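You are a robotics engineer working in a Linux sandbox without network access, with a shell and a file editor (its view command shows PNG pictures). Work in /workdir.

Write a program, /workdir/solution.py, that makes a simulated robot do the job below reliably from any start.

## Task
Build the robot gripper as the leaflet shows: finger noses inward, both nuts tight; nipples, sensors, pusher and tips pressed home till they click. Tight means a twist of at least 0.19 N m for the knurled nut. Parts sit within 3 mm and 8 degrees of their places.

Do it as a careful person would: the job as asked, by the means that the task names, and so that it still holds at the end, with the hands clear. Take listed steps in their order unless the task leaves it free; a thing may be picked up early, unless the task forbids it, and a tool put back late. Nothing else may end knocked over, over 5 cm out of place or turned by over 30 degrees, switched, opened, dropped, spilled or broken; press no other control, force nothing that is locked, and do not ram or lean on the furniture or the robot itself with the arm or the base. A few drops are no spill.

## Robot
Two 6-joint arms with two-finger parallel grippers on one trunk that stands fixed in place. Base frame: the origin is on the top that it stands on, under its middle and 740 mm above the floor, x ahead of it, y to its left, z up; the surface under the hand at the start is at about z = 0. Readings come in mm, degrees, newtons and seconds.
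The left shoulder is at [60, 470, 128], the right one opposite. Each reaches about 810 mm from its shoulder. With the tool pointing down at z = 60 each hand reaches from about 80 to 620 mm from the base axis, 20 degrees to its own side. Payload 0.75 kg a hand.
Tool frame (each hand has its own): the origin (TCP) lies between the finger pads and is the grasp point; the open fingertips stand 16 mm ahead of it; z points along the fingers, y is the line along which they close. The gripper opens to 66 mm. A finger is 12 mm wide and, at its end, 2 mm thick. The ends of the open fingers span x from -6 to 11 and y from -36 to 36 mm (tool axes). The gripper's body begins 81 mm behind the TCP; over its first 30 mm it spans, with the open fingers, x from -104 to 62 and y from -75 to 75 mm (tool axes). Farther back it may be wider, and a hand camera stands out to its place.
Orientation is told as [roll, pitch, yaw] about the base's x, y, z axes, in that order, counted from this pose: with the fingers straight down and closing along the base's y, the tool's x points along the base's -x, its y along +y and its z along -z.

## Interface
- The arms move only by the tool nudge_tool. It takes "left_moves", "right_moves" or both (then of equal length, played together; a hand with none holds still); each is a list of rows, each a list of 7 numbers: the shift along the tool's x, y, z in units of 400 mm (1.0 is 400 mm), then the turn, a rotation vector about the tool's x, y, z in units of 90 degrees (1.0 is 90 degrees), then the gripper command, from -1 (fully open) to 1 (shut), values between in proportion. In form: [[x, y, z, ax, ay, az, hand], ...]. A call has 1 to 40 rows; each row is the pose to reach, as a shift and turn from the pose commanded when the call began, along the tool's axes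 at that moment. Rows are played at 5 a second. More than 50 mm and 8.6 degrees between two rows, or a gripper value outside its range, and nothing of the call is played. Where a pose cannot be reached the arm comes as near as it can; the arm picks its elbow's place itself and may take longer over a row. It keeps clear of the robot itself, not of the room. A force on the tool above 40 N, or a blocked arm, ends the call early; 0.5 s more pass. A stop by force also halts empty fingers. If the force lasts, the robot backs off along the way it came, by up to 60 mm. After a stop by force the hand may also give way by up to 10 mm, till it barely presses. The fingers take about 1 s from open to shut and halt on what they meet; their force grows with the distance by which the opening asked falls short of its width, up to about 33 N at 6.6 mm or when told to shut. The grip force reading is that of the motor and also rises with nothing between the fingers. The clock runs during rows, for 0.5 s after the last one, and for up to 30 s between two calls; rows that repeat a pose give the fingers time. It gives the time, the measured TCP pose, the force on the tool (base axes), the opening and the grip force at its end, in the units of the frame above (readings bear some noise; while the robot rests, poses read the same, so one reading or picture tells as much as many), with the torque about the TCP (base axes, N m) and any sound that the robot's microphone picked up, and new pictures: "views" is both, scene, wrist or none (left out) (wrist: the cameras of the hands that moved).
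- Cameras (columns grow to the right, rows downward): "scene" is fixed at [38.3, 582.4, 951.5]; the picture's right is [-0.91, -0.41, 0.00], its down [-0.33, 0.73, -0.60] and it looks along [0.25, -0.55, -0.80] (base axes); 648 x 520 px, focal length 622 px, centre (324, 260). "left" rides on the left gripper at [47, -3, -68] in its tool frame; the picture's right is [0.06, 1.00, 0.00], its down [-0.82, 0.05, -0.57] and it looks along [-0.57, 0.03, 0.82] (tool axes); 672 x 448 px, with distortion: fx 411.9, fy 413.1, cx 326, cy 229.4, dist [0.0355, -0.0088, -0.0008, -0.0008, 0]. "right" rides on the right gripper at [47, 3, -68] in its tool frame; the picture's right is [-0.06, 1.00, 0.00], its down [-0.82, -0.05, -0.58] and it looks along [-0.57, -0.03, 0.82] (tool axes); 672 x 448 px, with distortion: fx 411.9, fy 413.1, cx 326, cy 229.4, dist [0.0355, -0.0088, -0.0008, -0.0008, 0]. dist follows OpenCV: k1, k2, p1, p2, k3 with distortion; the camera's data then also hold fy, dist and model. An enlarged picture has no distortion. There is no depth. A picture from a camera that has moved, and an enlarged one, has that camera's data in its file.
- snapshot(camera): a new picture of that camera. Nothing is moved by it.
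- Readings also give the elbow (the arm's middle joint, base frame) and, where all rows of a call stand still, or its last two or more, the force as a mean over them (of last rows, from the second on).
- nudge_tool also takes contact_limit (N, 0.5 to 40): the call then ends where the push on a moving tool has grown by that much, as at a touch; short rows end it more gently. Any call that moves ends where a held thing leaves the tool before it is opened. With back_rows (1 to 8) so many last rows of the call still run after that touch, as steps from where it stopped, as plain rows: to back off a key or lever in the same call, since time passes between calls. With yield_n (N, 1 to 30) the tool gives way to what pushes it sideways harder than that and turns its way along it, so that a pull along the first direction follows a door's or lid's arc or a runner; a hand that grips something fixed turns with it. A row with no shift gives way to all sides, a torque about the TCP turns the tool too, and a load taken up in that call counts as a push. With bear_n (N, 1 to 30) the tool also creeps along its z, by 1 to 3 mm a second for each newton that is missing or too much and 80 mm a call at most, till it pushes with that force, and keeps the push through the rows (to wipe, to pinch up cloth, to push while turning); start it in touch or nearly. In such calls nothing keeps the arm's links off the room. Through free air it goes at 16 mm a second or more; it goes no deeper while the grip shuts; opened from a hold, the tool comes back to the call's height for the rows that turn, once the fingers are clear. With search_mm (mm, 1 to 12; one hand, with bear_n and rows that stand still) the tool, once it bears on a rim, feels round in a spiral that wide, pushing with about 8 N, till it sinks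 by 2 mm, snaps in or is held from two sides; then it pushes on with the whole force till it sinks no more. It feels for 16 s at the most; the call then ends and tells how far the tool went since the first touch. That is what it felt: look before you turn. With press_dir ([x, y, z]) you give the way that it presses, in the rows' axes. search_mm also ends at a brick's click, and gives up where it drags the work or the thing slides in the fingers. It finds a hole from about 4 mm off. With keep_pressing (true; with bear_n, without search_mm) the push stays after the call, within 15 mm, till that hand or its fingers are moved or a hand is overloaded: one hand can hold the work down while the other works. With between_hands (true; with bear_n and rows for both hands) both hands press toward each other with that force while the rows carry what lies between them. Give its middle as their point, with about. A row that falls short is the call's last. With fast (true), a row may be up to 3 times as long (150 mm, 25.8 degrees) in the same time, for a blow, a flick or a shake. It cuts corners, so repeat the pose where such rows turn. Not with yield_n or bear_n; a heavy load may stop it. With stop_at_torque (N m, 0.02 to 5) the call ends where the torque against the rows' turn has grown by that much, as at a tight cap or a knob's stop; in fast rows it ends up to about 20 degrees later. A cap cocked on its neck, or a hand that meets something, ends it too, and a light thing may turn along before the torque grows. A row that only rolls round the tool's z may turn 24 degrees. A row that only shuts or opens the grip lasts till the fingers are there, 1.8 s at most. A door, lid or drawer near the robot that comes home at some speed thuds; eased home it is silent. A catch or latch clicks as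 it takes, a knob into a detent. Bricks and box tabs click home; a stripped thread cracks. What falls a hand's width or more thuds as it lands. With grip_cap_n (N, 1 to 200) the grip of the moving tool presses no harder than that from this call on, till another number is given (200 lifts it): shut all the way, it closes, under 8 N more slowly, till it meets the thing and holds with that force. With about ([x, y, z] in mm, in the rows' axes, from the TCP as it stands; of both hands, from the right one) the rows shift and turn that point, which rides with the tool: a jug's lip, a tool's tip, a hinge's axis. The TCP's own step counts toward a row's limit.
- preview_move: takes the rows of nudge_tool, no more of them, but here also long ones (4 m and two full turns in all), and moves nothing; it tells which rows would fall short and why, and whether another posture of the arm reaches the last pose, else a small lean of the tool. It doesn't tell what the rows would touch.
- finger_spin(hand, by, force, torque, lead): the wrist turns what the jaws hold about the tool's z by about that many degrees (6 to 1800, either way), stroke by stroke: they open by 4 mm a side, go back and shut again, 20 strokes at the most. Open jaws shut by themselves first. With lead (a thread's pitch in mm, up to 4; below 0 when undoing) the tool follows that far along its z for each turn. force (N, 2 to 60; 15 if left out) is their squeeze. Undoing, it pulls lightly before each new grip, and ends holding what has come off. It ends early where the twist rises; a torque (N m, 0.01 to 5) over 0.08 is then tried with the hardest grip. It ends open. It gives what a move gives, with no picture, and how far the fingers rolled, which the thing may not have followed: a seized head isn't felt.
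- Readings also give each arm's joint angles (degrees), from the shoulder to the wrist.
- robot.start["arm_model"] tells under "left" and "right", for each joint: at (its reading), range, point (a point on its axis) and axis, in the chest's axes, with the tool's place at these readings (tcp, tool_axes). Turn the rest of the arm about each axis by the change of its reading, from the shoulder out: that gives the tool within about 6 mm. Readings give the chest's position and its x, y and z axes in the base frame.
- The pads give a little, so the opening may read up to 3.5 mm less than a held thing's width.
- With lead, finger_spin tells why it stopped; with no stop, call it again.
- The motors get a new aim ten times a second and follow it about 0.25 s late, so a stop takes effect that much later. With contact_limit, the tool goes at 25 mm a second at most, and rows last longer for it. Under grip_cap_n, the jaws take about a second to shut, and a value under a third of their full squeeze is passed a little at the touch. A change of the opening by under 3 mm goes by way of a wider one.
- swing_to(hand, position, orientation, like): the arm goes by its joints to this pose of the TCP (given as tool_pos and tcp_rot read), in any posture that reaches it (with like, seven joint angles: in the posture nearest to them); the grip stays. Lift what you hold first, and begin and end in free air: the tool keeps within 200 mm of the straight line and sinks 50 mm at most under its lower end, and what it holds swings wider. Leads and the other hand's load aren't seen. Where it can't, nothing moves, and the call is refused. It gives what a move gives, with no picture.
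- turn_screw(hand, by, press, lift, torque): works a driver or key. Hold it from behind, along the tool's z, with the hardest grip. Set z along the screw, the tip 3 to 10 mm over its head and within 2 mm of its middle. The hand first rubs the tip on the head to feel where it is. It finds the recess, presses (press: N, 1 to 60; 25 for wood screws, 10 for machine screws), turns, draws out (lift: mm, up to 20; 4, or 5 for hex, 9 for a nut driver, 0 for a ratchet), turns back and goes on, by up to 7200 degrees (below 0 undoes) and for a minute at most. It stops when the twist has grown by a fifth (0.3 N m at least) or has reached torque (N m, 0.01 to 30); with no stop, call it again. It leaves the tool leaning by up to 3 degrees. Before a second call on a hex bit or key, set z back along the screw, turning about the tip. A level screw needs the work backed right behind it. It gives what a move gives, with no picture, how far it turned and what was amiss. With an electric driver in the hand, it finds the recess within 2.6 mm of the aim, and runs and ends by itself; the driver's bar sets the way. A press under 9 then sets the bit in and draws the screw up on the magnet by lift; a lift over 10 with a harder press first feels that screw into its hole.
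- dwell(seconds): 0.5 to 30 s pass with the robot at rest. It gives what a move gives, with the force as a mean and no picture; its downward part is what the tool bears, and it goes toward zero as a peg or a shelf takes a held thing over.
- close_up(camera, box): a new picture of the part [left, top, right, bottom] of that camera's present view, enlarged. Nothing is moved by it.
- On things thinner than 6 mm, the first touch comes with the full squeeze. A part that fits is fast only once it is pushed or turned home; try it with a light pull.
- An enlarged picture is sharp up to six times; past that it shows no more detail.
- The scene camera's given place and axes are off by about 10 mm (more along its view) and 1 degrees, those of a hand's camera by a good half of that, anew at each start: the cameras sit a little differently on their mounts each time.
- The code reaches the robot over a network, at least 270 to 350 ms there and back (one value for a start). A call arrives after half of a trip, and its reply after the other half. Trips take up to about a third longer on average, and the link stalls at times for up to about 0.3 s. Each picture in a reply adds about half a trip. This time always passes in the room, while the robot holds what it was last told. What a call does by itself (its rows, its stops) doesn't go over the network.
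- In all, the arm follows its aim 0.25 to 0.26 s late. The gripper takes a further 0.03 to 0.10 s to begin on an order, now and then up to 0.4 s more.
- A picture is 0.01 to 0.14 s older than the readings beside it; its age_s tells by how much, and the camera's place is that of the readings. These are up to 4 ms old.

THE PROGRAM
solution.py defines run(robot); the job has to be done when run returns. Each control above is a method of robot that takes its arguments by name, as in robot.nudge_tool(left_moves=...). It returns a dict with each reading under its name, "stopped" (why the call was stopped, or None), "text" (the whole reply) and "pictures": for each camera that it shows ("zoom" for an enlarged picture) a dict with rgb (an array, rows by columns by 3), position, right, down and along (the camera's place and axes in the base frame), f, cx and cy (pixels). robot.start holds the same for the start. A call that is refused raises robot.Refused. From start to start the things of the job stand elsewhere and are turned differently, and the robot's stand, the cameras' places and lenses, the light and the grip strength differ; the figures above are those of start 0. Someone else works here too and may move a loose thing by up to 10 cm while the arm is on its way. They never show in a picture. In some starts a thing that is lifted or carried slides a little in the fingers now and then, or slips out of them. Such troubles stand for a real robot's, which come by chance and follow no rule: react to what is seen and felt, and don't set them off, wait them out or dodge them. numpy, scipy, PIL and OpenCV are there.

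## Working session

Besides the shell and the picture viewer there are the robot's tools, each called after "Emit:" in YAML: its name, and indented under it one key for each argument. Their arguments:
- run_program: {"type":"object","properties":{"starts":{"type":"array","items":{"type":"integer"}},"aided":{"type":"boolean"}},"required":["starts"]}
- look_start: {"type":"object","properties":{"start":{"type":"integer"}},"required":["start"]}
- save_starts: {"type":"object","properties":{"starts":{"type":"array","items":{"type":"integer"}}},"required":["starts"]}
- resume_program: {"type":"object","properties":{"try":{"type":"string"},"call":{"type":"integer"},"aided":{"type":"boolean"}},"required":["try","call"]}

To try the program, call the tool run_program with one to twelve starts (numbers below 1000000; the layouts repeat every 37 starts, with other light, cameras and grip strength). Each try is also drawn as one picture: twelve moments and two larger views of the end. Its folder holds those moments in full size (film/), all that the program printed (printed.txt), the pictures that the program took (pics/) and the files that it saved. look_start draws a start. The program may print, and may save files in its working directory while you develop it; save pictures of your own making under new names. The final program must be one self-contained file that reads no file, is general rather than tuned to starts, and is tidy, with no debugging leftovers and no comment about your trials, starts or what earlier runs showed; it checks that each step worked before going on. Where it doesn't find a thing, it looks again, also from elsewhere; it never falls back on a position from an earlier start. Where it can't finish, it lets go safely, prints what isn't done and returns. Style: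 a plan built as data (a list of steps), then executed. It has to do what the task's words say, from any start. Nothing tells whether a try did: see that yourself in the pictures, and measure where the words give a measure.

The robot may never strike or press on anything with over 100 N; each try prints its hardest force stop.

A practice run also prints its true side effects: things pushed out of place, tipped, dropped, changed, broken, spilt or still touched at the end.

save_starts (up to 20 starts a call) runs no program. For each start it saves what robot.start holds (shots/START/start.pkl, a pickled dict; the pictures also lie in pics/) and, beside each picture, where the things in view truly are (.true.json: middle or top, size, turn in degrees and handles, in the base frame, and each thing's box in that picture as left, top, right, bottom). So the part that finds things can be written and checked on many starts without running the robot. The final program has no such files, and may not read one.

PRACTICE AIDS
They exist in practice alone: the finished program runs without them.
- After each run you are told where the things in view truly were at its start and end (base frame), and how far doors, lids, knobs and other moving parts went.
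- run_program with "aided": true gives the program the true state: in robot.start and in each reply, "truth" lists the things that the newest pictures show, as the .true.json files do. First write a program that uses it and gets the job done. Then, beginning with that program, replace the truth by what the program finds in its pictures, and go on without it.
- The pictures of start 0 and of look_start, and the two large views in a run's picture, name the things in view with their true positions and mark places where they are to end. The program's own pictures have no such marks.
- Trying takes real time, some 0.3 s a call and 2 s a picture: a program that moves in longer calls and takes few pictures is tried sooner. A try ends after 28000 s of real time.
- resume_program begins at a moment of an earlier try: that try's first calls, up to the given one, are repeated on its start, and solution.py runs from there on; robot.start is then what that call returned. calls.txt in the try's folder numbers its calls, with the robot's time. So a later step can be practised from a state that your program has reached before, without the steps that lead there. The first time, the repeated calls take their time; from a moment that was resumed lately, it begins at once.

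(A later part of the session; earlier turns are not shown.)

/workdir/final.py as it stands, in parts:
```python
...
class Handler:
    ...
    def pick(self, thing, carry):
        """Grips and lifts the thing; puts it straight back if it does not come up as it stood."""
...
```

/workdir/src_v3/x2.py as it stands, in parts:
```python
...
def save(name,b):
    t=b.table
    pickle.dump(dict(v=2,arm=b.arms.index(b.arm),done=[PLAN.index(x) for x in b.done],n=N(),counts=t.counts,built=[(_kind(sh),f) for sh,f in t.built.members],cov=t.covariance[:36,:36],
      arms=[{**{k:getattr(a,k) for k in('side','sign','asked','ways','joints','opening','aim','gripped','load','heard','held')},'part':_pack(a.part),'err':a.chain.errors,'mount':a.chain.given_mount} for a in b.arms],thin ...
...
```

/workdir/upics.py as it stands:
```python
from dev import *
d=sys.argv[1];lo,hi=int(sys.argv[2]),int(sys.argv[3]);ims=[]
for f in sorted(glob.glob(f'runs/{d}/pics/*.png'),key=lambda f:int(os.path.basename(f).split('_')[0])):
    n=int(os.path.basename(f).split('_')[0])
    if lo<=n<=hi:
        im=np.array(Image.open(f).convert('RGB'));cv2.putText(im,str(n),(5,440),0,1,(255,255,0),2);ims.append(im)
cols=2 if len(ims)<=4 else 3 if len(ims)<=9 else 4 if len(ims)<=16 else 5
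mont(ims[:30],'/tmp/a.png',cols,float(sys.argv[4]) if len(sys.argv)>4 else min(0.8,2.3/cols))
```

View /tmp/end081.png

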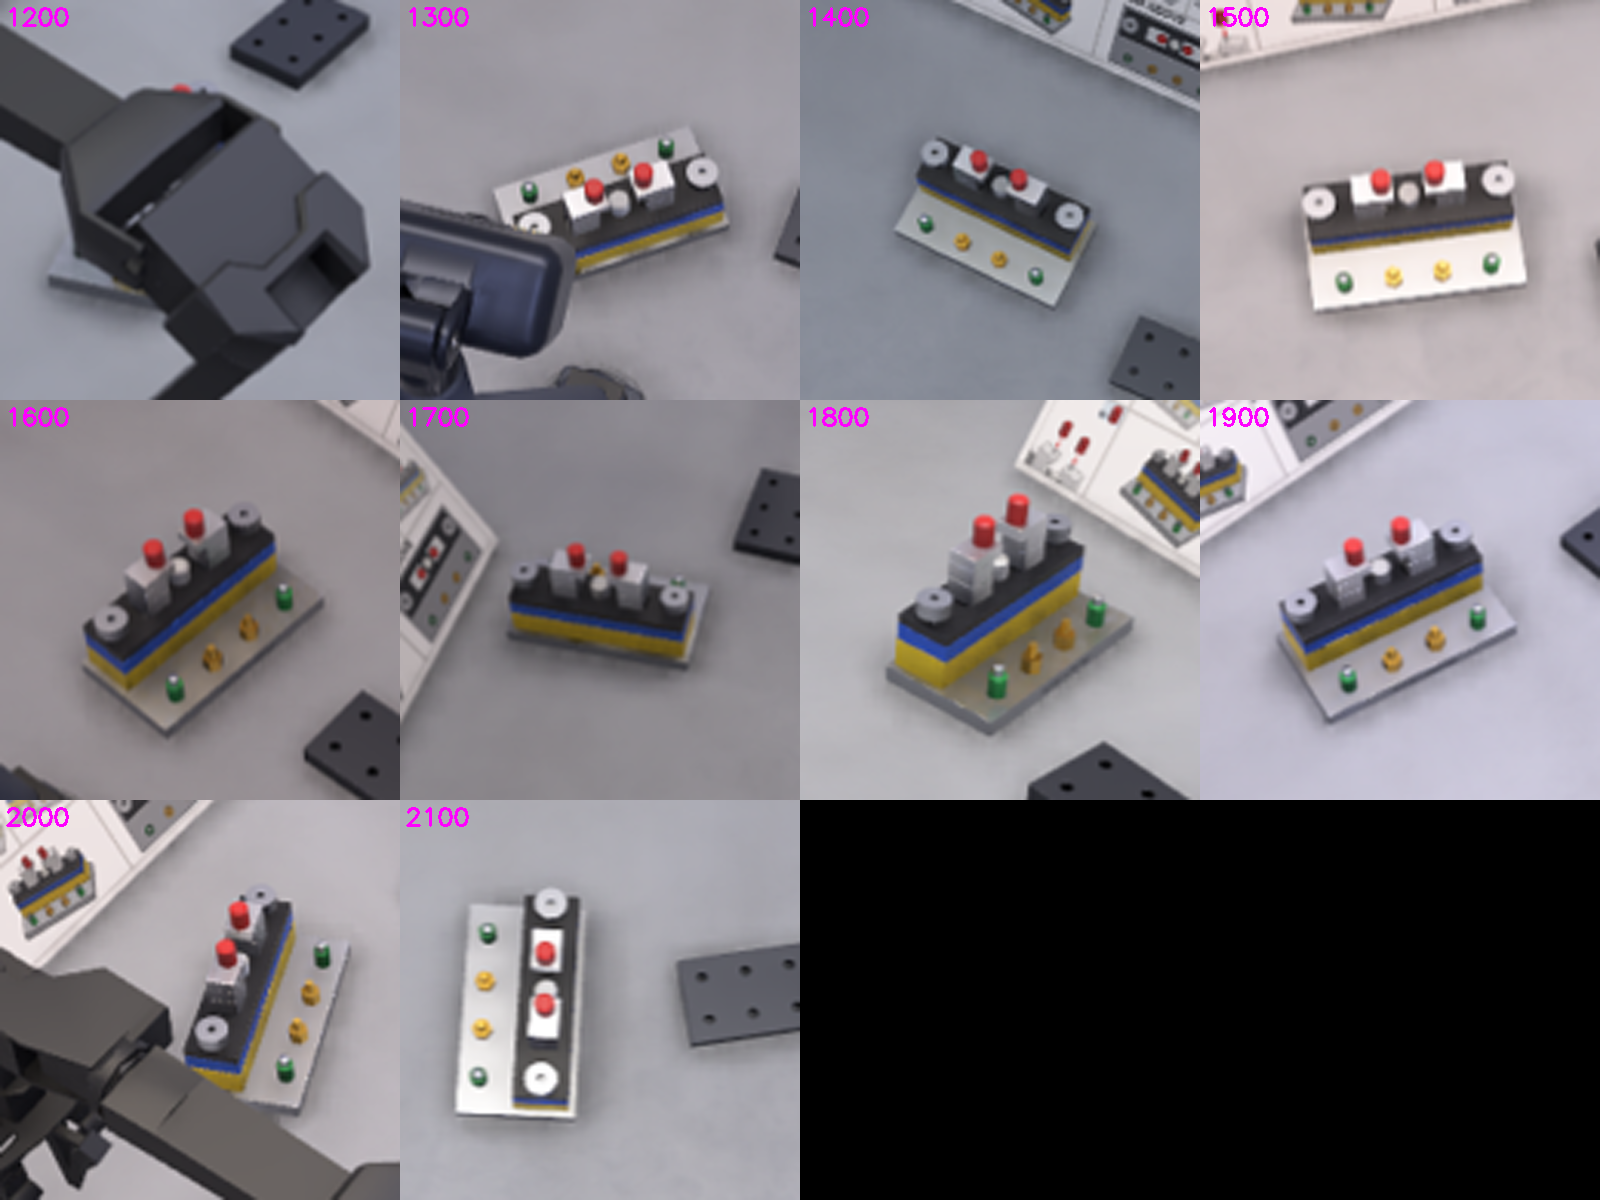

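View /tmp/last081.png

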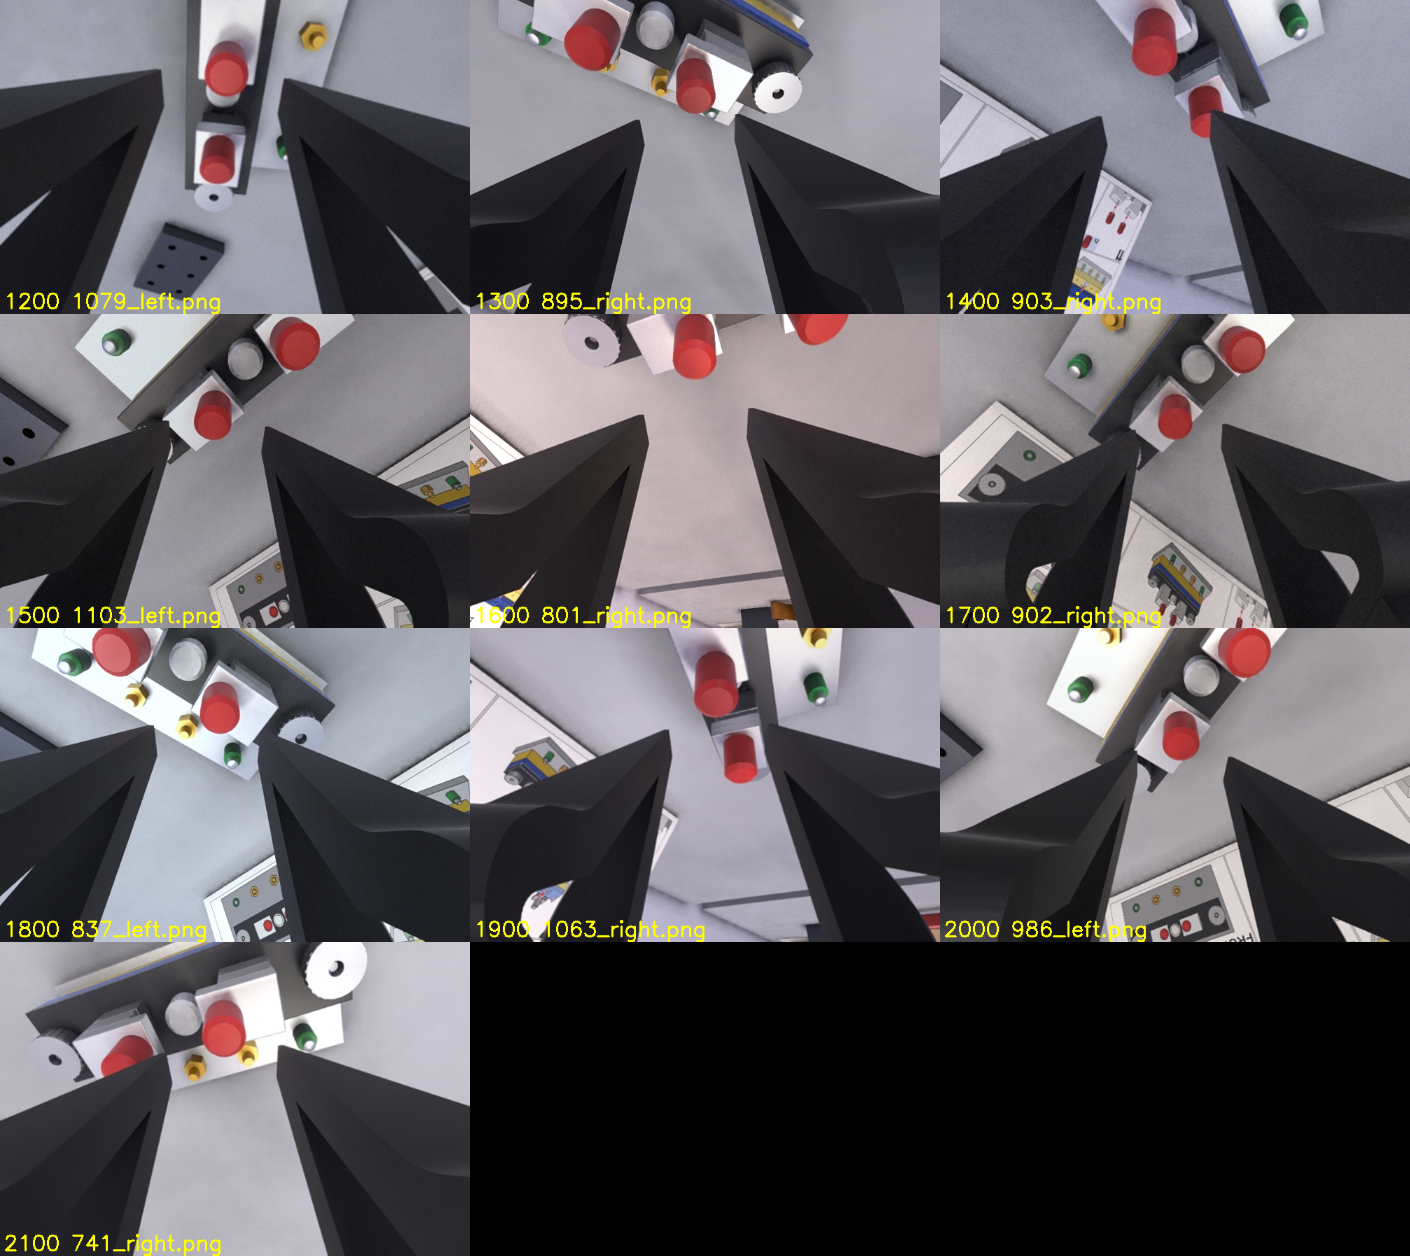

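View /tmp/a.png

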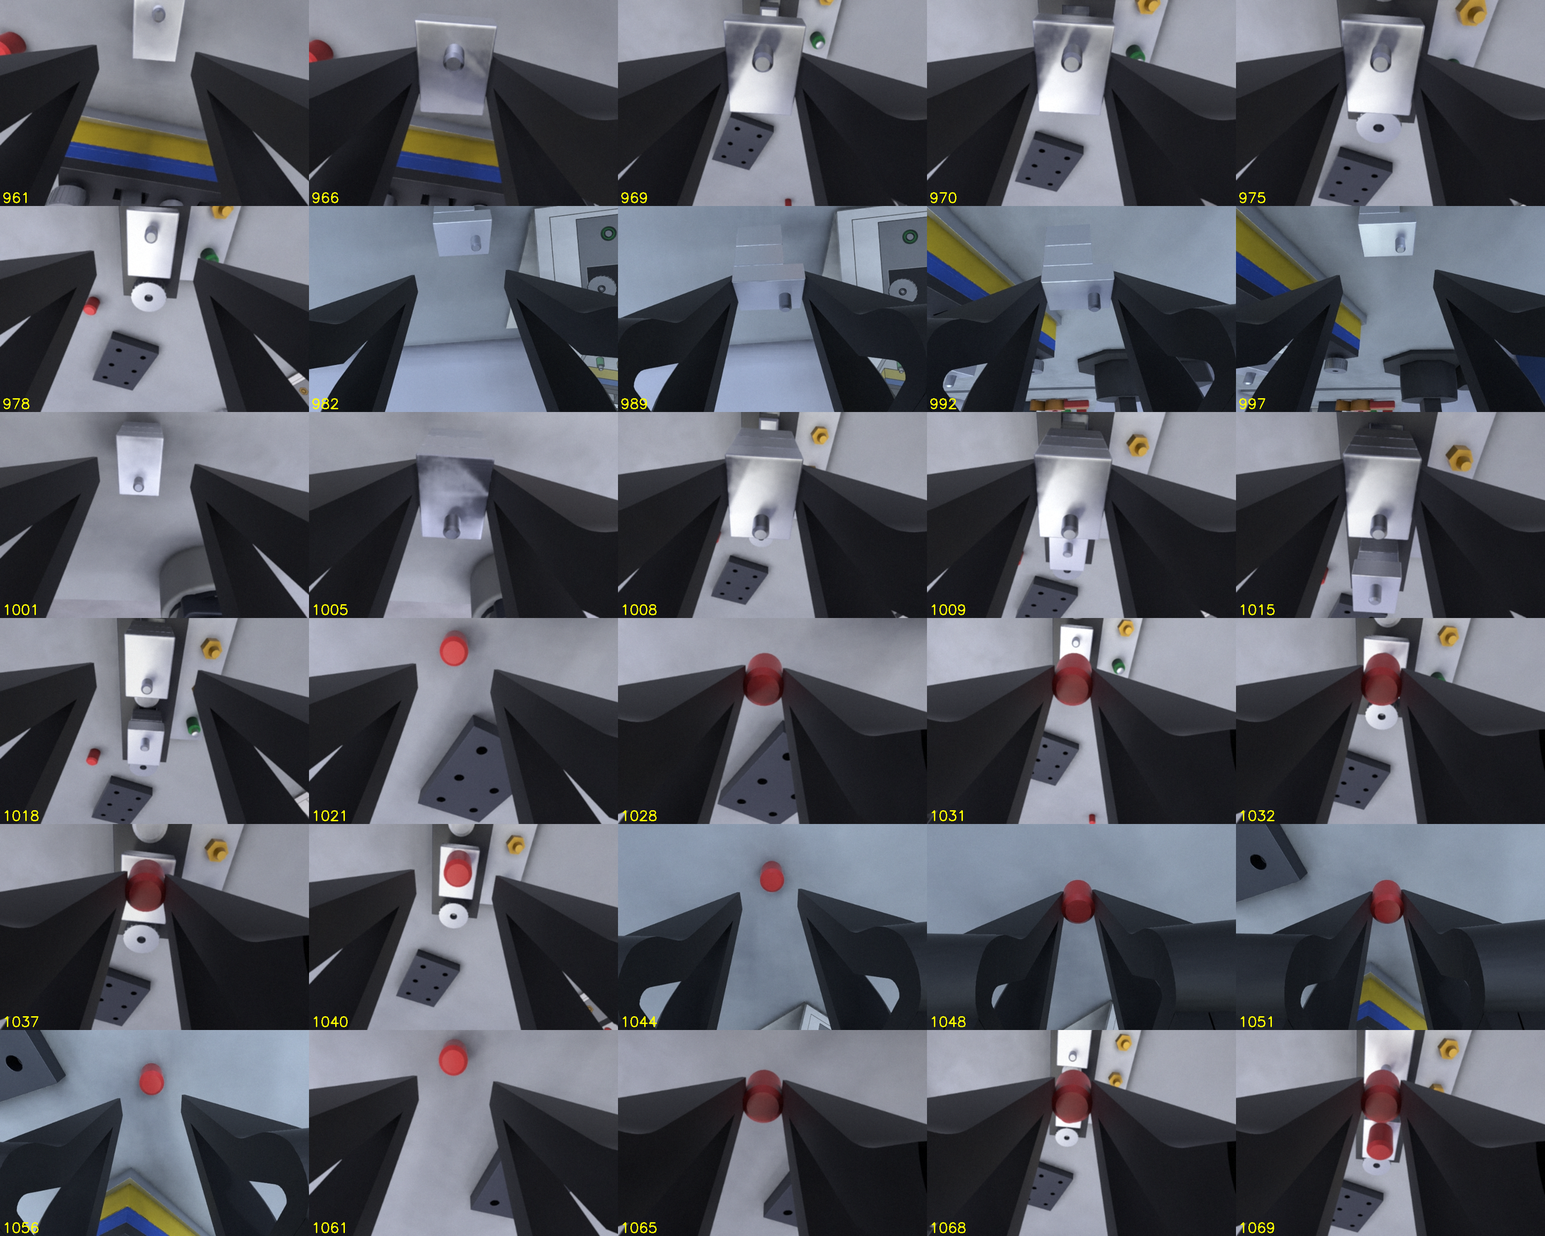

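```bash
cd /workdir && cat > /tmp/pick.py <<'E'
import glob,os,numpy as np,cv2
from PIL import Image
ims=[]
for s,lo in ((1200,780),(1700,600)):
    fs=sorted(glob.glob(f'runs/081_start{s}/pics/*.png'),key=lambda f:int(os.path.basename(f).split('_')[0]))
    sc=[]
    for f in fs:
        n=int(os.path.basename(f).split('_')[0])
        if n<380: continue
        im=np.array(Image.open(f).convert('RGB'))
        h=cv2.cvtColor(im,cv2.COLOR_RGB2HSV)
        g=((h[...,0]>50)&(h[...,0]<90)&(h[...,1]>110)&(h[...,2]>35)).astype(np.uint8)
        k,_,st,_=cv2.connectedComponentsWithStats(cv2.dilate(g,np.ones((7,7))))
        c=int((st[1:,4]>250).sum())
        sc.append((min(c,2),n,f))
    best=sorted(sc)[-6:]
    print([(c,n) for c,n,_ in best])
    for _,n,f in best:
        im=cv2.resize(np.array(Image.open(f).convert('RGB')),(500,333));cv2.putText(im,f'{s} {os.path.basename(f)}',(5,325),0,.7,(255,255,0),2);ims.append(im)
Image.fromarray(np.vstack([np.hstack(ims[i:i+3]) for i in (0,3,6,9)])).save('/tmp/pick.png')
E
python3 /tmp/pick.py; grep -n "finger_spin" runs/081_start1200/calls.txt | head -30;  grep -n "finger_spin" runs/081_start1800/calls.txt | head -30
```

```text
[(2, 764), (2, 809), (2, 810), (2, 817), (2, 820), (2, 945)]
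[(2, 752), (2, 763), (2, 773), (2, 792), (2, 807), (2, 821)]
```

View /tmp/pick.png

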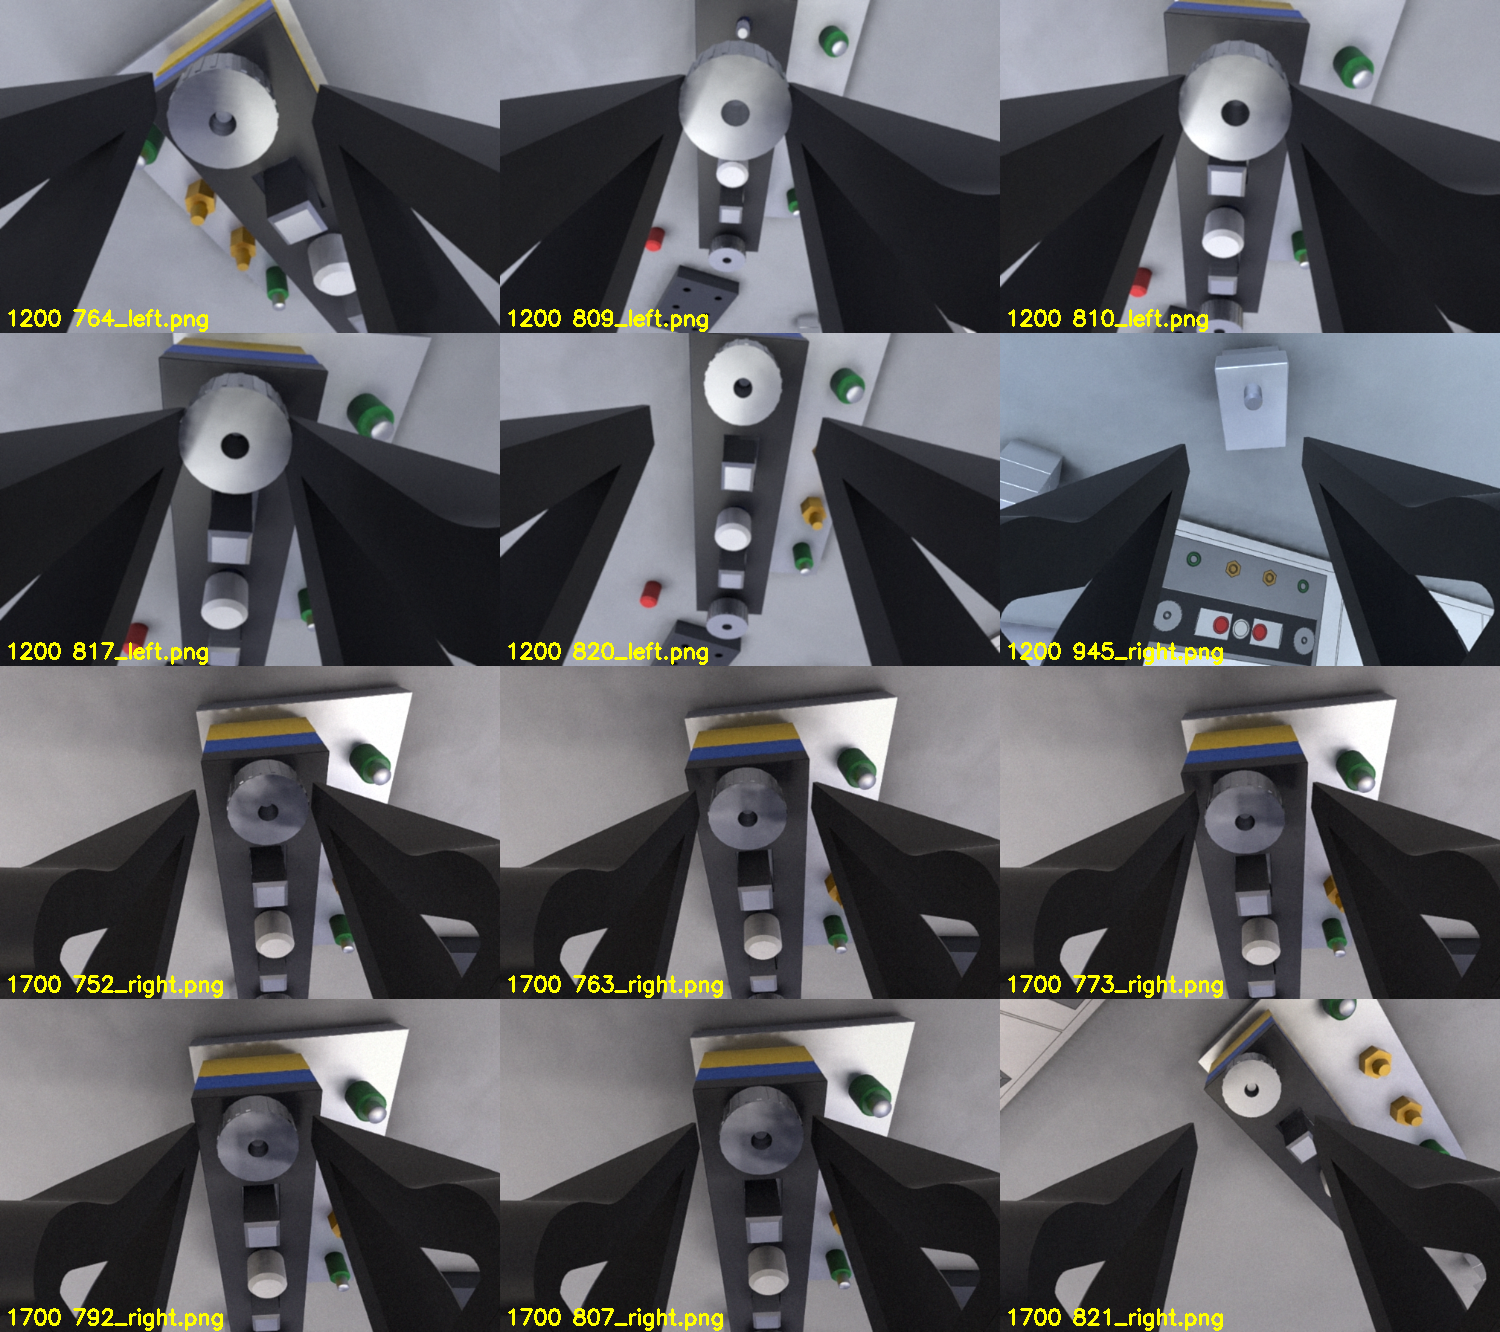

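View /workdir/runs/081_start1800/film.png

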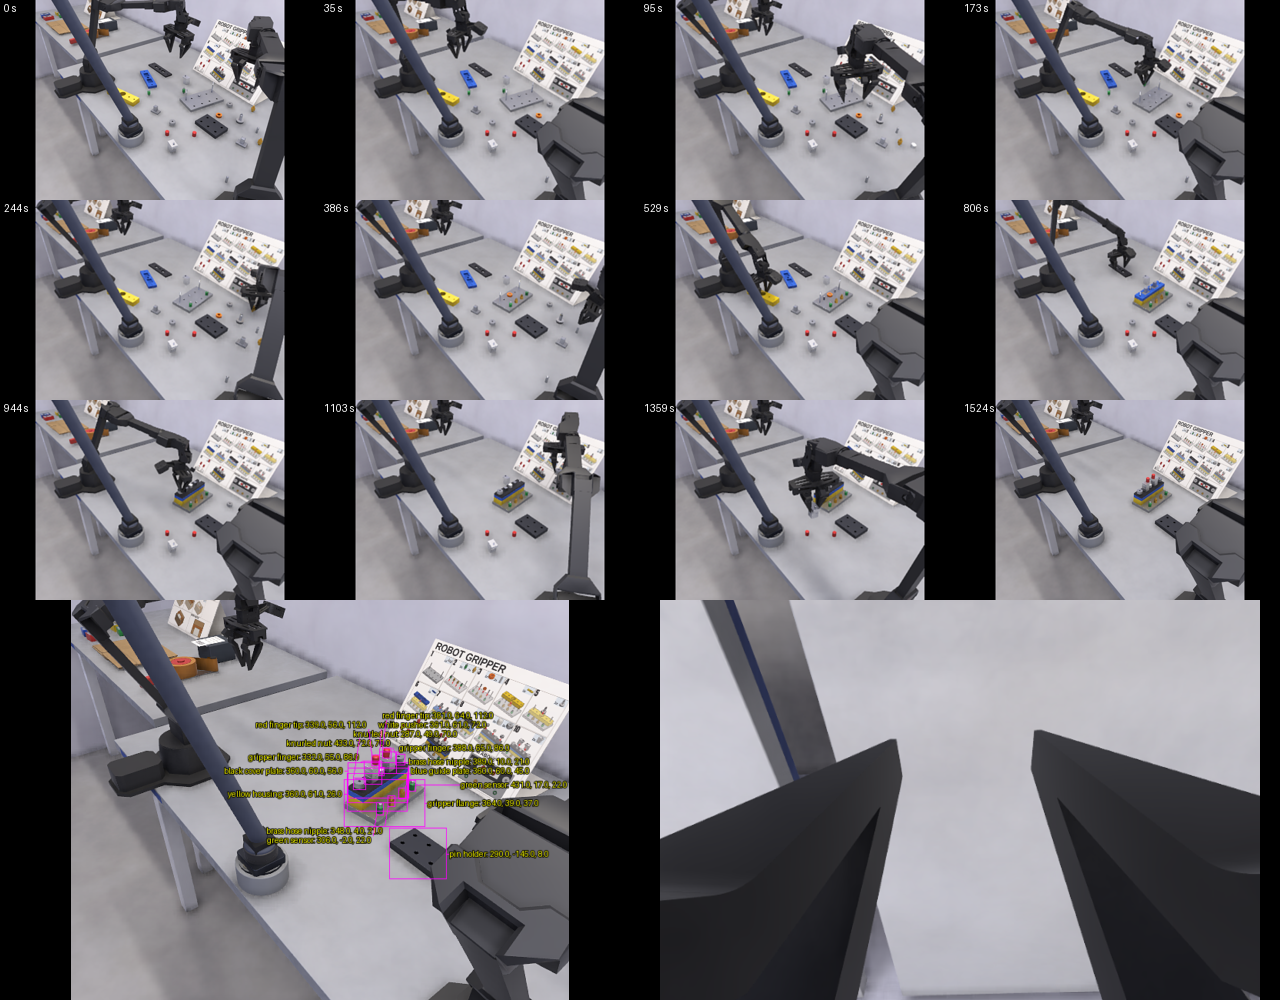

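```bash
cd /workdir && awk '$2>85 && $2<180' runs/081_start1800/calls.txt | tr '\n' ';'; echo; ls runs/081_start1800/pics/*.png | sed 's/.*\///' | sort -n | head -40 | tr '\n' ' '; grep -n "def .*flange\|def .*shift\|def .*bring\|def .*move_" solution.py; python3 upics.py 081_start1800 35 115
```

```text
48 85.2 s nudge_tool;49 87.0 s swing_to;50 88.0 s nudge_tool;51 90.7 s swing_to;52 91.8 s nudge_tool;53 94.8 s swing_to;54 95.9 s nudge_tool;55 98.6 s swing_to;56 99.7 s nudge_tool;57 101.6 s swing_to;58 102.7 s nudge_tool;59 104.4 s swing_to;60 105.5 s nudge_tool;61 107.1 s swing_to;62 108.2 s nudge_tool;63 111.2 s swing_to;64 143.8 s swing_to;65 145.8 s nudge_tool;66 147.9 s nudge_tool;67 149.4 s nudge_tool;68 150.9 s nudge_tool;69 154.8 s nudge_tool;70 156.1 s nudge_tool;71 157.5 s nudge_tool;72 159.4 s nudge_tool;73 162.3 s nudge_tool;74 164.1 s swing_to;75 166.4 s nudge_tool;76 168.4 s nudge_tool;77 169.8 s nudge_tool;78 171.1 s nudge_tool;79 172.9 s nudge_tool;80 175.2 s nudge_tool;81 176.9 s swing_to;82 178.8 s nudge_tool;
000_left.png 000_right.png 000_scene.png 003_scene.png 004_left.png 006_left.png 009_left.png 011_left.png 014_left.png 016_left.png 019_left.png 021_left.png 024_left.png 026_left.png 029_left.png 031_left.png 034_left.png 036_left.png 039_left.png 041_right.png 044_right.png 046_right.png 049_right.png 051_right.png 054_right.png 057_right.png 059_right.png 062_right.png 064_right.png 067_right.png 069_right.png 072_right.png 074_right.png 077_right.png 081_left.png 089_left.png 093_left.png 097_left.png 101_left.png 102_left.png 52:def shifted(frame, shift):
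289:def flange_shape():
500:    def likely_shifts(self, shape, frame, radius, scale=1, others=(), count=3):
524:    def swung(self, frame, point, shift):
970:    def slack(self, shot, thing, shift=0.5, yaw=0.5):
999:    def match(self, shot, thing, shift=1.0, yaw=1.0):
1578:def dragged(thing, point, shift):
2216:    def bring_home(self, step, seat):
```

View /tmp/a.png

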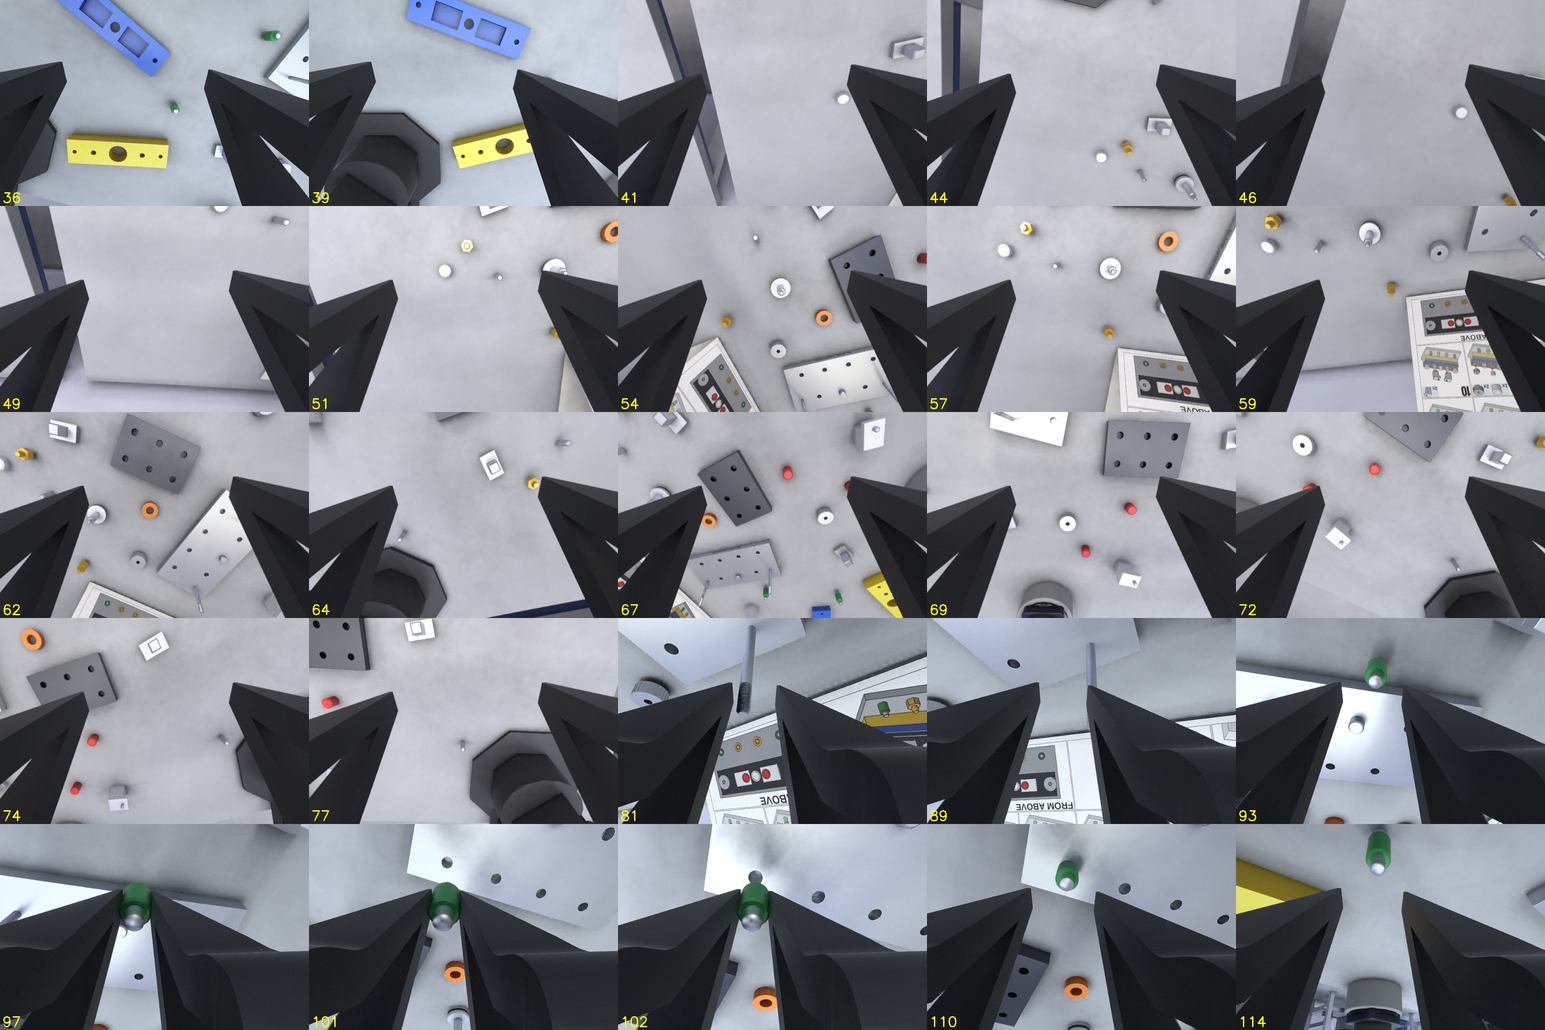

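```bash
cd /workdir && grep -n "dragged(" solution.py; n=$(grep -n "def make_room\|def clear_\|def room\|def .*leaflet" solution.py); echo "$n"; sed -n 1574,1592p solution.py; sed -n '/^PLAN/,/^$/p' solution.py | head -50; tail -40 solution.py
```

```text
1578:def dragged(thing, point, shift):
1740:            goal = dragged(self.thing, stud, shift)
2265:            self.drag(stack, carry, lambda shift: dragged(stack, stud, shift).place)
314:def leaflet_shape():
1203:    def refine_leaflet(self, doubt):
1442:def find_leaflet(data):
1767:    def room_at(self, tool):
1947:    def make_room(self, thing, plan):
        shapes.append(tipped(upright, side * np.sin(slant) - UP * np.cos(slant)))
    return sorted(shapes, key=lambda shape: lean_of(shape.rest))


def dragged(thing, point, shift):
    """The thing after it has been drawn over the table by one of its points."""
    place, step = thing.place, shift / 10
    for _ in range(10):
        lever = place[:3, :3] @ point * (1, 1, 0)
        yaw = np.cross(lever, step)[2] / (lever @ lever + 0.6 * thing.shape.radius ** 2) / RAD
        place = shifted(place @ flat_pose(*point, yaw) @ pose(-point), step)
    return replace(thing, place=place)


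class Planner:
    """Weighs the ways to move one thing among the others."""

    def __init__(self, table, thing, ignored=(), claims=()):
        self.thing = thing
PLAN = [
    Step("draw_in", "flange", (-STUD_X, STACK_Y, 25, 0)),
    Step("draw_in", "flange", (STUD_X, STACK_Y, 25, 0)),
    Step("mount", "sensor", (-63, PORT_Y, 4, 0), 10, clicks=True),
    Step("mount", "sensor", (63, PORT_Y, 4, 0), 10, clicks=True),
    Step("mount", "nipple", (-21, PORT_Y, 4, 30), 10, clicks=True),
    Step("mount", "nipple", (21, PORT_Y, 4, 30), 10, clicks=True),
    Step("mount", "ring", (0, STACK_Y, 14, 0), 8),
    Step("mount", "pin", (-DOWEL_X, STACK_Y, 3, 0), 11),
    Step("mount", "pin", (DOWEL_X, STACK_Y, 3, 0), 11),
    Step("mount", "housing", (0, STACK_Y, 14, 0), 60),
    Step("mount", "piston", (0, STACK_Y, 24, 0), 14, "housing"),
    Step("mount", "guide", (0, STACK_Y, 38, 0), 36),
    Step("mount", "slide", (-SLIDE_X, STACK_Y, 42, 0), 10, "guide"),
    Step("mount", "slide", (SLIDE_X, STACK_Y, 42, 0), 10, "guide"),
    Step("mount", "cover", (0, STACK_Y, 52, 0), 26),
    Step("mount", "pusher", (0, STACK_Y, 64, 0), 8, "piston", clicks=True),
    Step("mount", "nut", (-STUD_X, STACK_Y, 67, 0), 7),
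    Step("tighten", "nut", (-STUD_X, STACK_Y, 61, 0)),
    Step("mount", "nut", (STUD_X, STACK_Y, 67, 0), 7),
    Step("tighten", "nut", (STUD_X, STACK_Y, 61, 0)),
    Step("mount", "finger", (-SLIDE_X, STACK_Y, 62, 0), 16, "slide"),
    Step("mount", "finger", (SLIDE_X, STACK_Y, 62, 180), 16, "slide"),
    Step("mount", "tip", (FINGER_PIN_X - SLIDE_X, STACK_Y, 102, 0), 8, "finger", clicks=True),
    Step("mount", "tip", (SLIDE_X - FINGER_PIN_X, STACK_Y, 102, 0), 8, "finger", clicks=True),
    Step("check_clicks", "flange", (0, 0, 0, 0)),
]

    Step("tighten", "nut", (-STUD_X, STACK_Y, 61, 0)),
    Step("mount", "nut", (STUD_X, STACK_Y, 67, 0), 7),
    Step("tighten", "nut", (STUD_X, STACK_Y, 61, 0)),
    Step("mount", "finger", (-SLIDE_X, STACK_Y, 62, 0), 16, "slide"),
    Step("mount", "finger", (SLIDE_X, STACK_Y, 62, 180), 16, "slide"),
    Step("mount", "tip", (FINGER_PIN_X - SLIDE_X, STACK_Y, 102, 0), 8, "finger", clicks=True),
    Step("mount", "tip", (SLIDE_X - FINGER_PIN_X, STACK_Y, 102, 0), 8, "finger", clicks=True),
    Step("check_clicks", "flange", (0, 0, 0, 0)),
]


def carry_out(builder, plan):
    """Works at the first step that is not done, and looks round after each mishap."""
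    tries, troubled = Counter(), False
    while step := next((step for step in plan if step not in builder.done), None):
        tries[step] += 1
        if tries[step] > 14 or builder.vain_searches > 3:
            return
        try:
            if troubled:
                builder.recover(step.kind)
                troubled = False
            builder.secure()
            getattr(builder, step.action)(step)
        except TROUBLES as mishap:
            print(f"{step.action} {step.kind}: {mishap}")
            troubled = True


def run(robot):
    arms = [Arm(robot, "left"), Arm(robot, "right")]
    try:
        builder = Builder(arms, survey(robot, arms))
    except TROUBLES as mishap:
        print(f"Nothing is done; the table could not be looked over: {mishap}")
        return
    carry_out(builder, PLAN)
    builder.withdraw()
    undone = [f"{step.action} {step.kind}" for step in PLAN if step not in builder.done]
    print("Not done: " + ", ".join(undone) if undone else "The gripper is built.")
```

```bash
cd /workdir && cmp solution.py runs/081_start1200/solution.py && echo "same file as run"; grep -nE "^(import|from) " solution.py; grep -niE "open\(|truth|pickle|imwrite|\.save\(|np\.load|debug|todo|trial|start [0-9]|earlier run" solution.py; grep -n "print(" solution.py; python3 -m pyflakes solution.py 2>&1 | head
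```

```text
same file as run
5:import itertools
6:from collections import Counter
7:from dataclasses import dataclass, replace
8:from functools import cache, cached_property
10:import cv2
11:import numpy as np
12:from scipy.linalg import block_diag
13:from scipy.optimize import lsq_linear
14:from scipy.spatial import ConvexHull
15:from scipy.spatial.transform import Rotation
1035:        trial = Thing(kind, flat_pose(*blob.spot), shape)
1036:        slack = self.slack(shot, trial, min(abs(blob.radius - shape.radius), 90) / 3 + 3, 10)
1038:        match = shot.seek(shape, shot.frame(trial), slack, shot.before(trial, self.everything), yaws, 4)
1039:        trial.place = shot.camera @ match.frame
1040:        colour = shot.colour_fit(trial, match.frame)
1041:        shown = shot.share(trial) * len(match.points) / (len(shot.outline(shape, match.frame)[0]) + 1)
1046:        if likely and shown > 0.65 and length(trial.spot - blob.spot) < blob.radius + 5:
1714:    def toward_open(self, arms):
1973:            return planner.toward_open(self.arms)
2009:                print(f"withdraw: {mishap}")
2244:            print(f"{step.action} {step.kind}: {mishap}")
2355:        print(f"tighten nut: twist of {twist:.2f} N m")
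2404:            print(f"{step.action} {step.kind}: {mishap}")
2413:        print(f"Nothing is done; the table could not be looked over: {mishap}")
2418:    print("Not done: " + ", ".join(undone) if undone else "The gripper is built.")
python3.13: No module named pyflakes
```

```bash
cd /workdir && sed -n 2248,2272p solution.py; echo; sed -n 2300,2362p solution.py
```

```text
        height = self.see_seated(step, proof)
        if step.clicks and not arm.clicked:
            self.press_again(step, seat)
        if not (self.arm.clicked if step.clicks else height < 2.5):
            self.rebuild(step, None)
            self.table.things.append(Thing(step.kind, shifted(self.stack.place @ seat, UP * max(height, 0))))

    def draw_in(self, step):
        """Drags the flange by the stud at this seat, if no hand could turn a nut there."""
        stack, stud = self.stack, np.array(step.seat[:3], float)

        def plan(planner):
            return planner.toward_reach(self.arms, stud)

        far = min(length((apply(stack.place, stud) - arm.chain.shoulder)[:2]) for arm in self.arms) > EASY_REACH
        carry = far and plan(Planner(self.table, stack))
        if carry:
            self.drag(stack, carry, lambda shift: dragged(stack, stud, shift).place)
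        elif not (far and self.make_room(stack, plan)):
            self.done.add(step)

    def mount(self, step):
        """Moves a part one stage on: off the flange, upright, into reach, or into its seat."""
        seats = alike(Thing(step.kind, self.stack.place @ flat_pose(*step.seat)))
        things = sorted(self.table.of_kind(step.kind), key=lambda thing: (

            self.come_down(tool)
        arm.set_jaws(0, grip_cap_n=200)
        if abs(arm.opening - 24.5) > 3:
            raise Mishap("the fingers missed the nut")
        return height

    def free_rolls(self, arm, spot):
        """The widest run of tool poses over the spot through which the hand can roll freely."""
        bearing = np.degrees(np.arctan2(*(spot - arm.chain.shoulder)[1::-1]))
        tools = [pose(spot, tool_rotation(bearing - roll)) for roll in range(-140, 141, 10)]
        runs = itertools.groupby(tools, lambda tool: not arm.is_held_off(tool)
                                 and gap_between(hand_shape(40), tool, self.table.fixtures) > 12)
        return max((list(run) for free, run in runs if free), key=len, default=[])

    def wring(self, high, idle):
        """Turns the held nut on in short steps, till the fingers walk off it; yields its twist at each."""
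        arm, peak, start, firm = self.arm, 0.0, None, 0
        while arm.joints[5] < high - 10 and firm < 3:
            if peak < 0.09:
                start = arm.tool
            elif length(arm.miss(start, PINCH * UP)[:2]) > 3.5:
                return
            arm.roll(15 if peak < 0.09 else 4, 2)
            peak = max(peak, arm.twist - idle)
            firm += arm.twist - idle > 1.5 * TIGHT
            yield arm.twist - idle

    def tighten(self, step):
        """Runs the nut down in long strokes, then turns it in short steps till the twist is high."""
        spot = apply(self.stack.place, step.seat[:3]) + UP * 28
        self.use(min(self.arms, key=lambda arm: length(spot - arm.chain.shoulder)))
        arm, tools = self.arm, self.free_rolls(self.arm, spot)
        if len(tools) < 5:
            raise Mishap("there is no room to turn the nut")
        low, high = (arm.chain.readings_for(tool)[5] for tool in (tools[0], tools[-1]))
        self.travel(tools[0])
        arm.asked = 40
        arm.glide(arm.raised(tools[0], HOVER))
        frictions, idle, rises, slips = [], [0.1], [0.0] * 3, 0
        for _ in range(int(3500 / (high - low)) + 5):
            arm.set_jaws(40)
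            arm.roll(low - arm.joints[5], views="wrist")
            frictions.append(abs(arm.twist))
            height = self.grip_nut(step)
            run = min(height * 360, FREE_RUN - self.turned[step], high - arm.joints[5])
            self.turned[step] += high - arm.joints[5]
            if run > 15 and not slips:
                arm.roll(run, 2)
                idle.append(arm.twist)
            stroke = list(self.wring(high, np.median(idle)))
            rises = sorted(rises + stroke)
            slips += max(stroke, default=0) > TIGHT
            if rises[-3] > 1.5 * TIGHT or slips == 5:
                break
        twist = rises[-3] + np.median(idle) - np.median(frictions)
        print(f"tighten nut: twist of {twist:.2f} N m")
        self.let_go()
        if twist > 1.2 * TIGHT and self.see_seated(step) < 2.5:
            self.done.add(step)


PLAN = [
    Step("draw_in", "flange", (-STUD_X, STACK_Y, 25, 0)),
```

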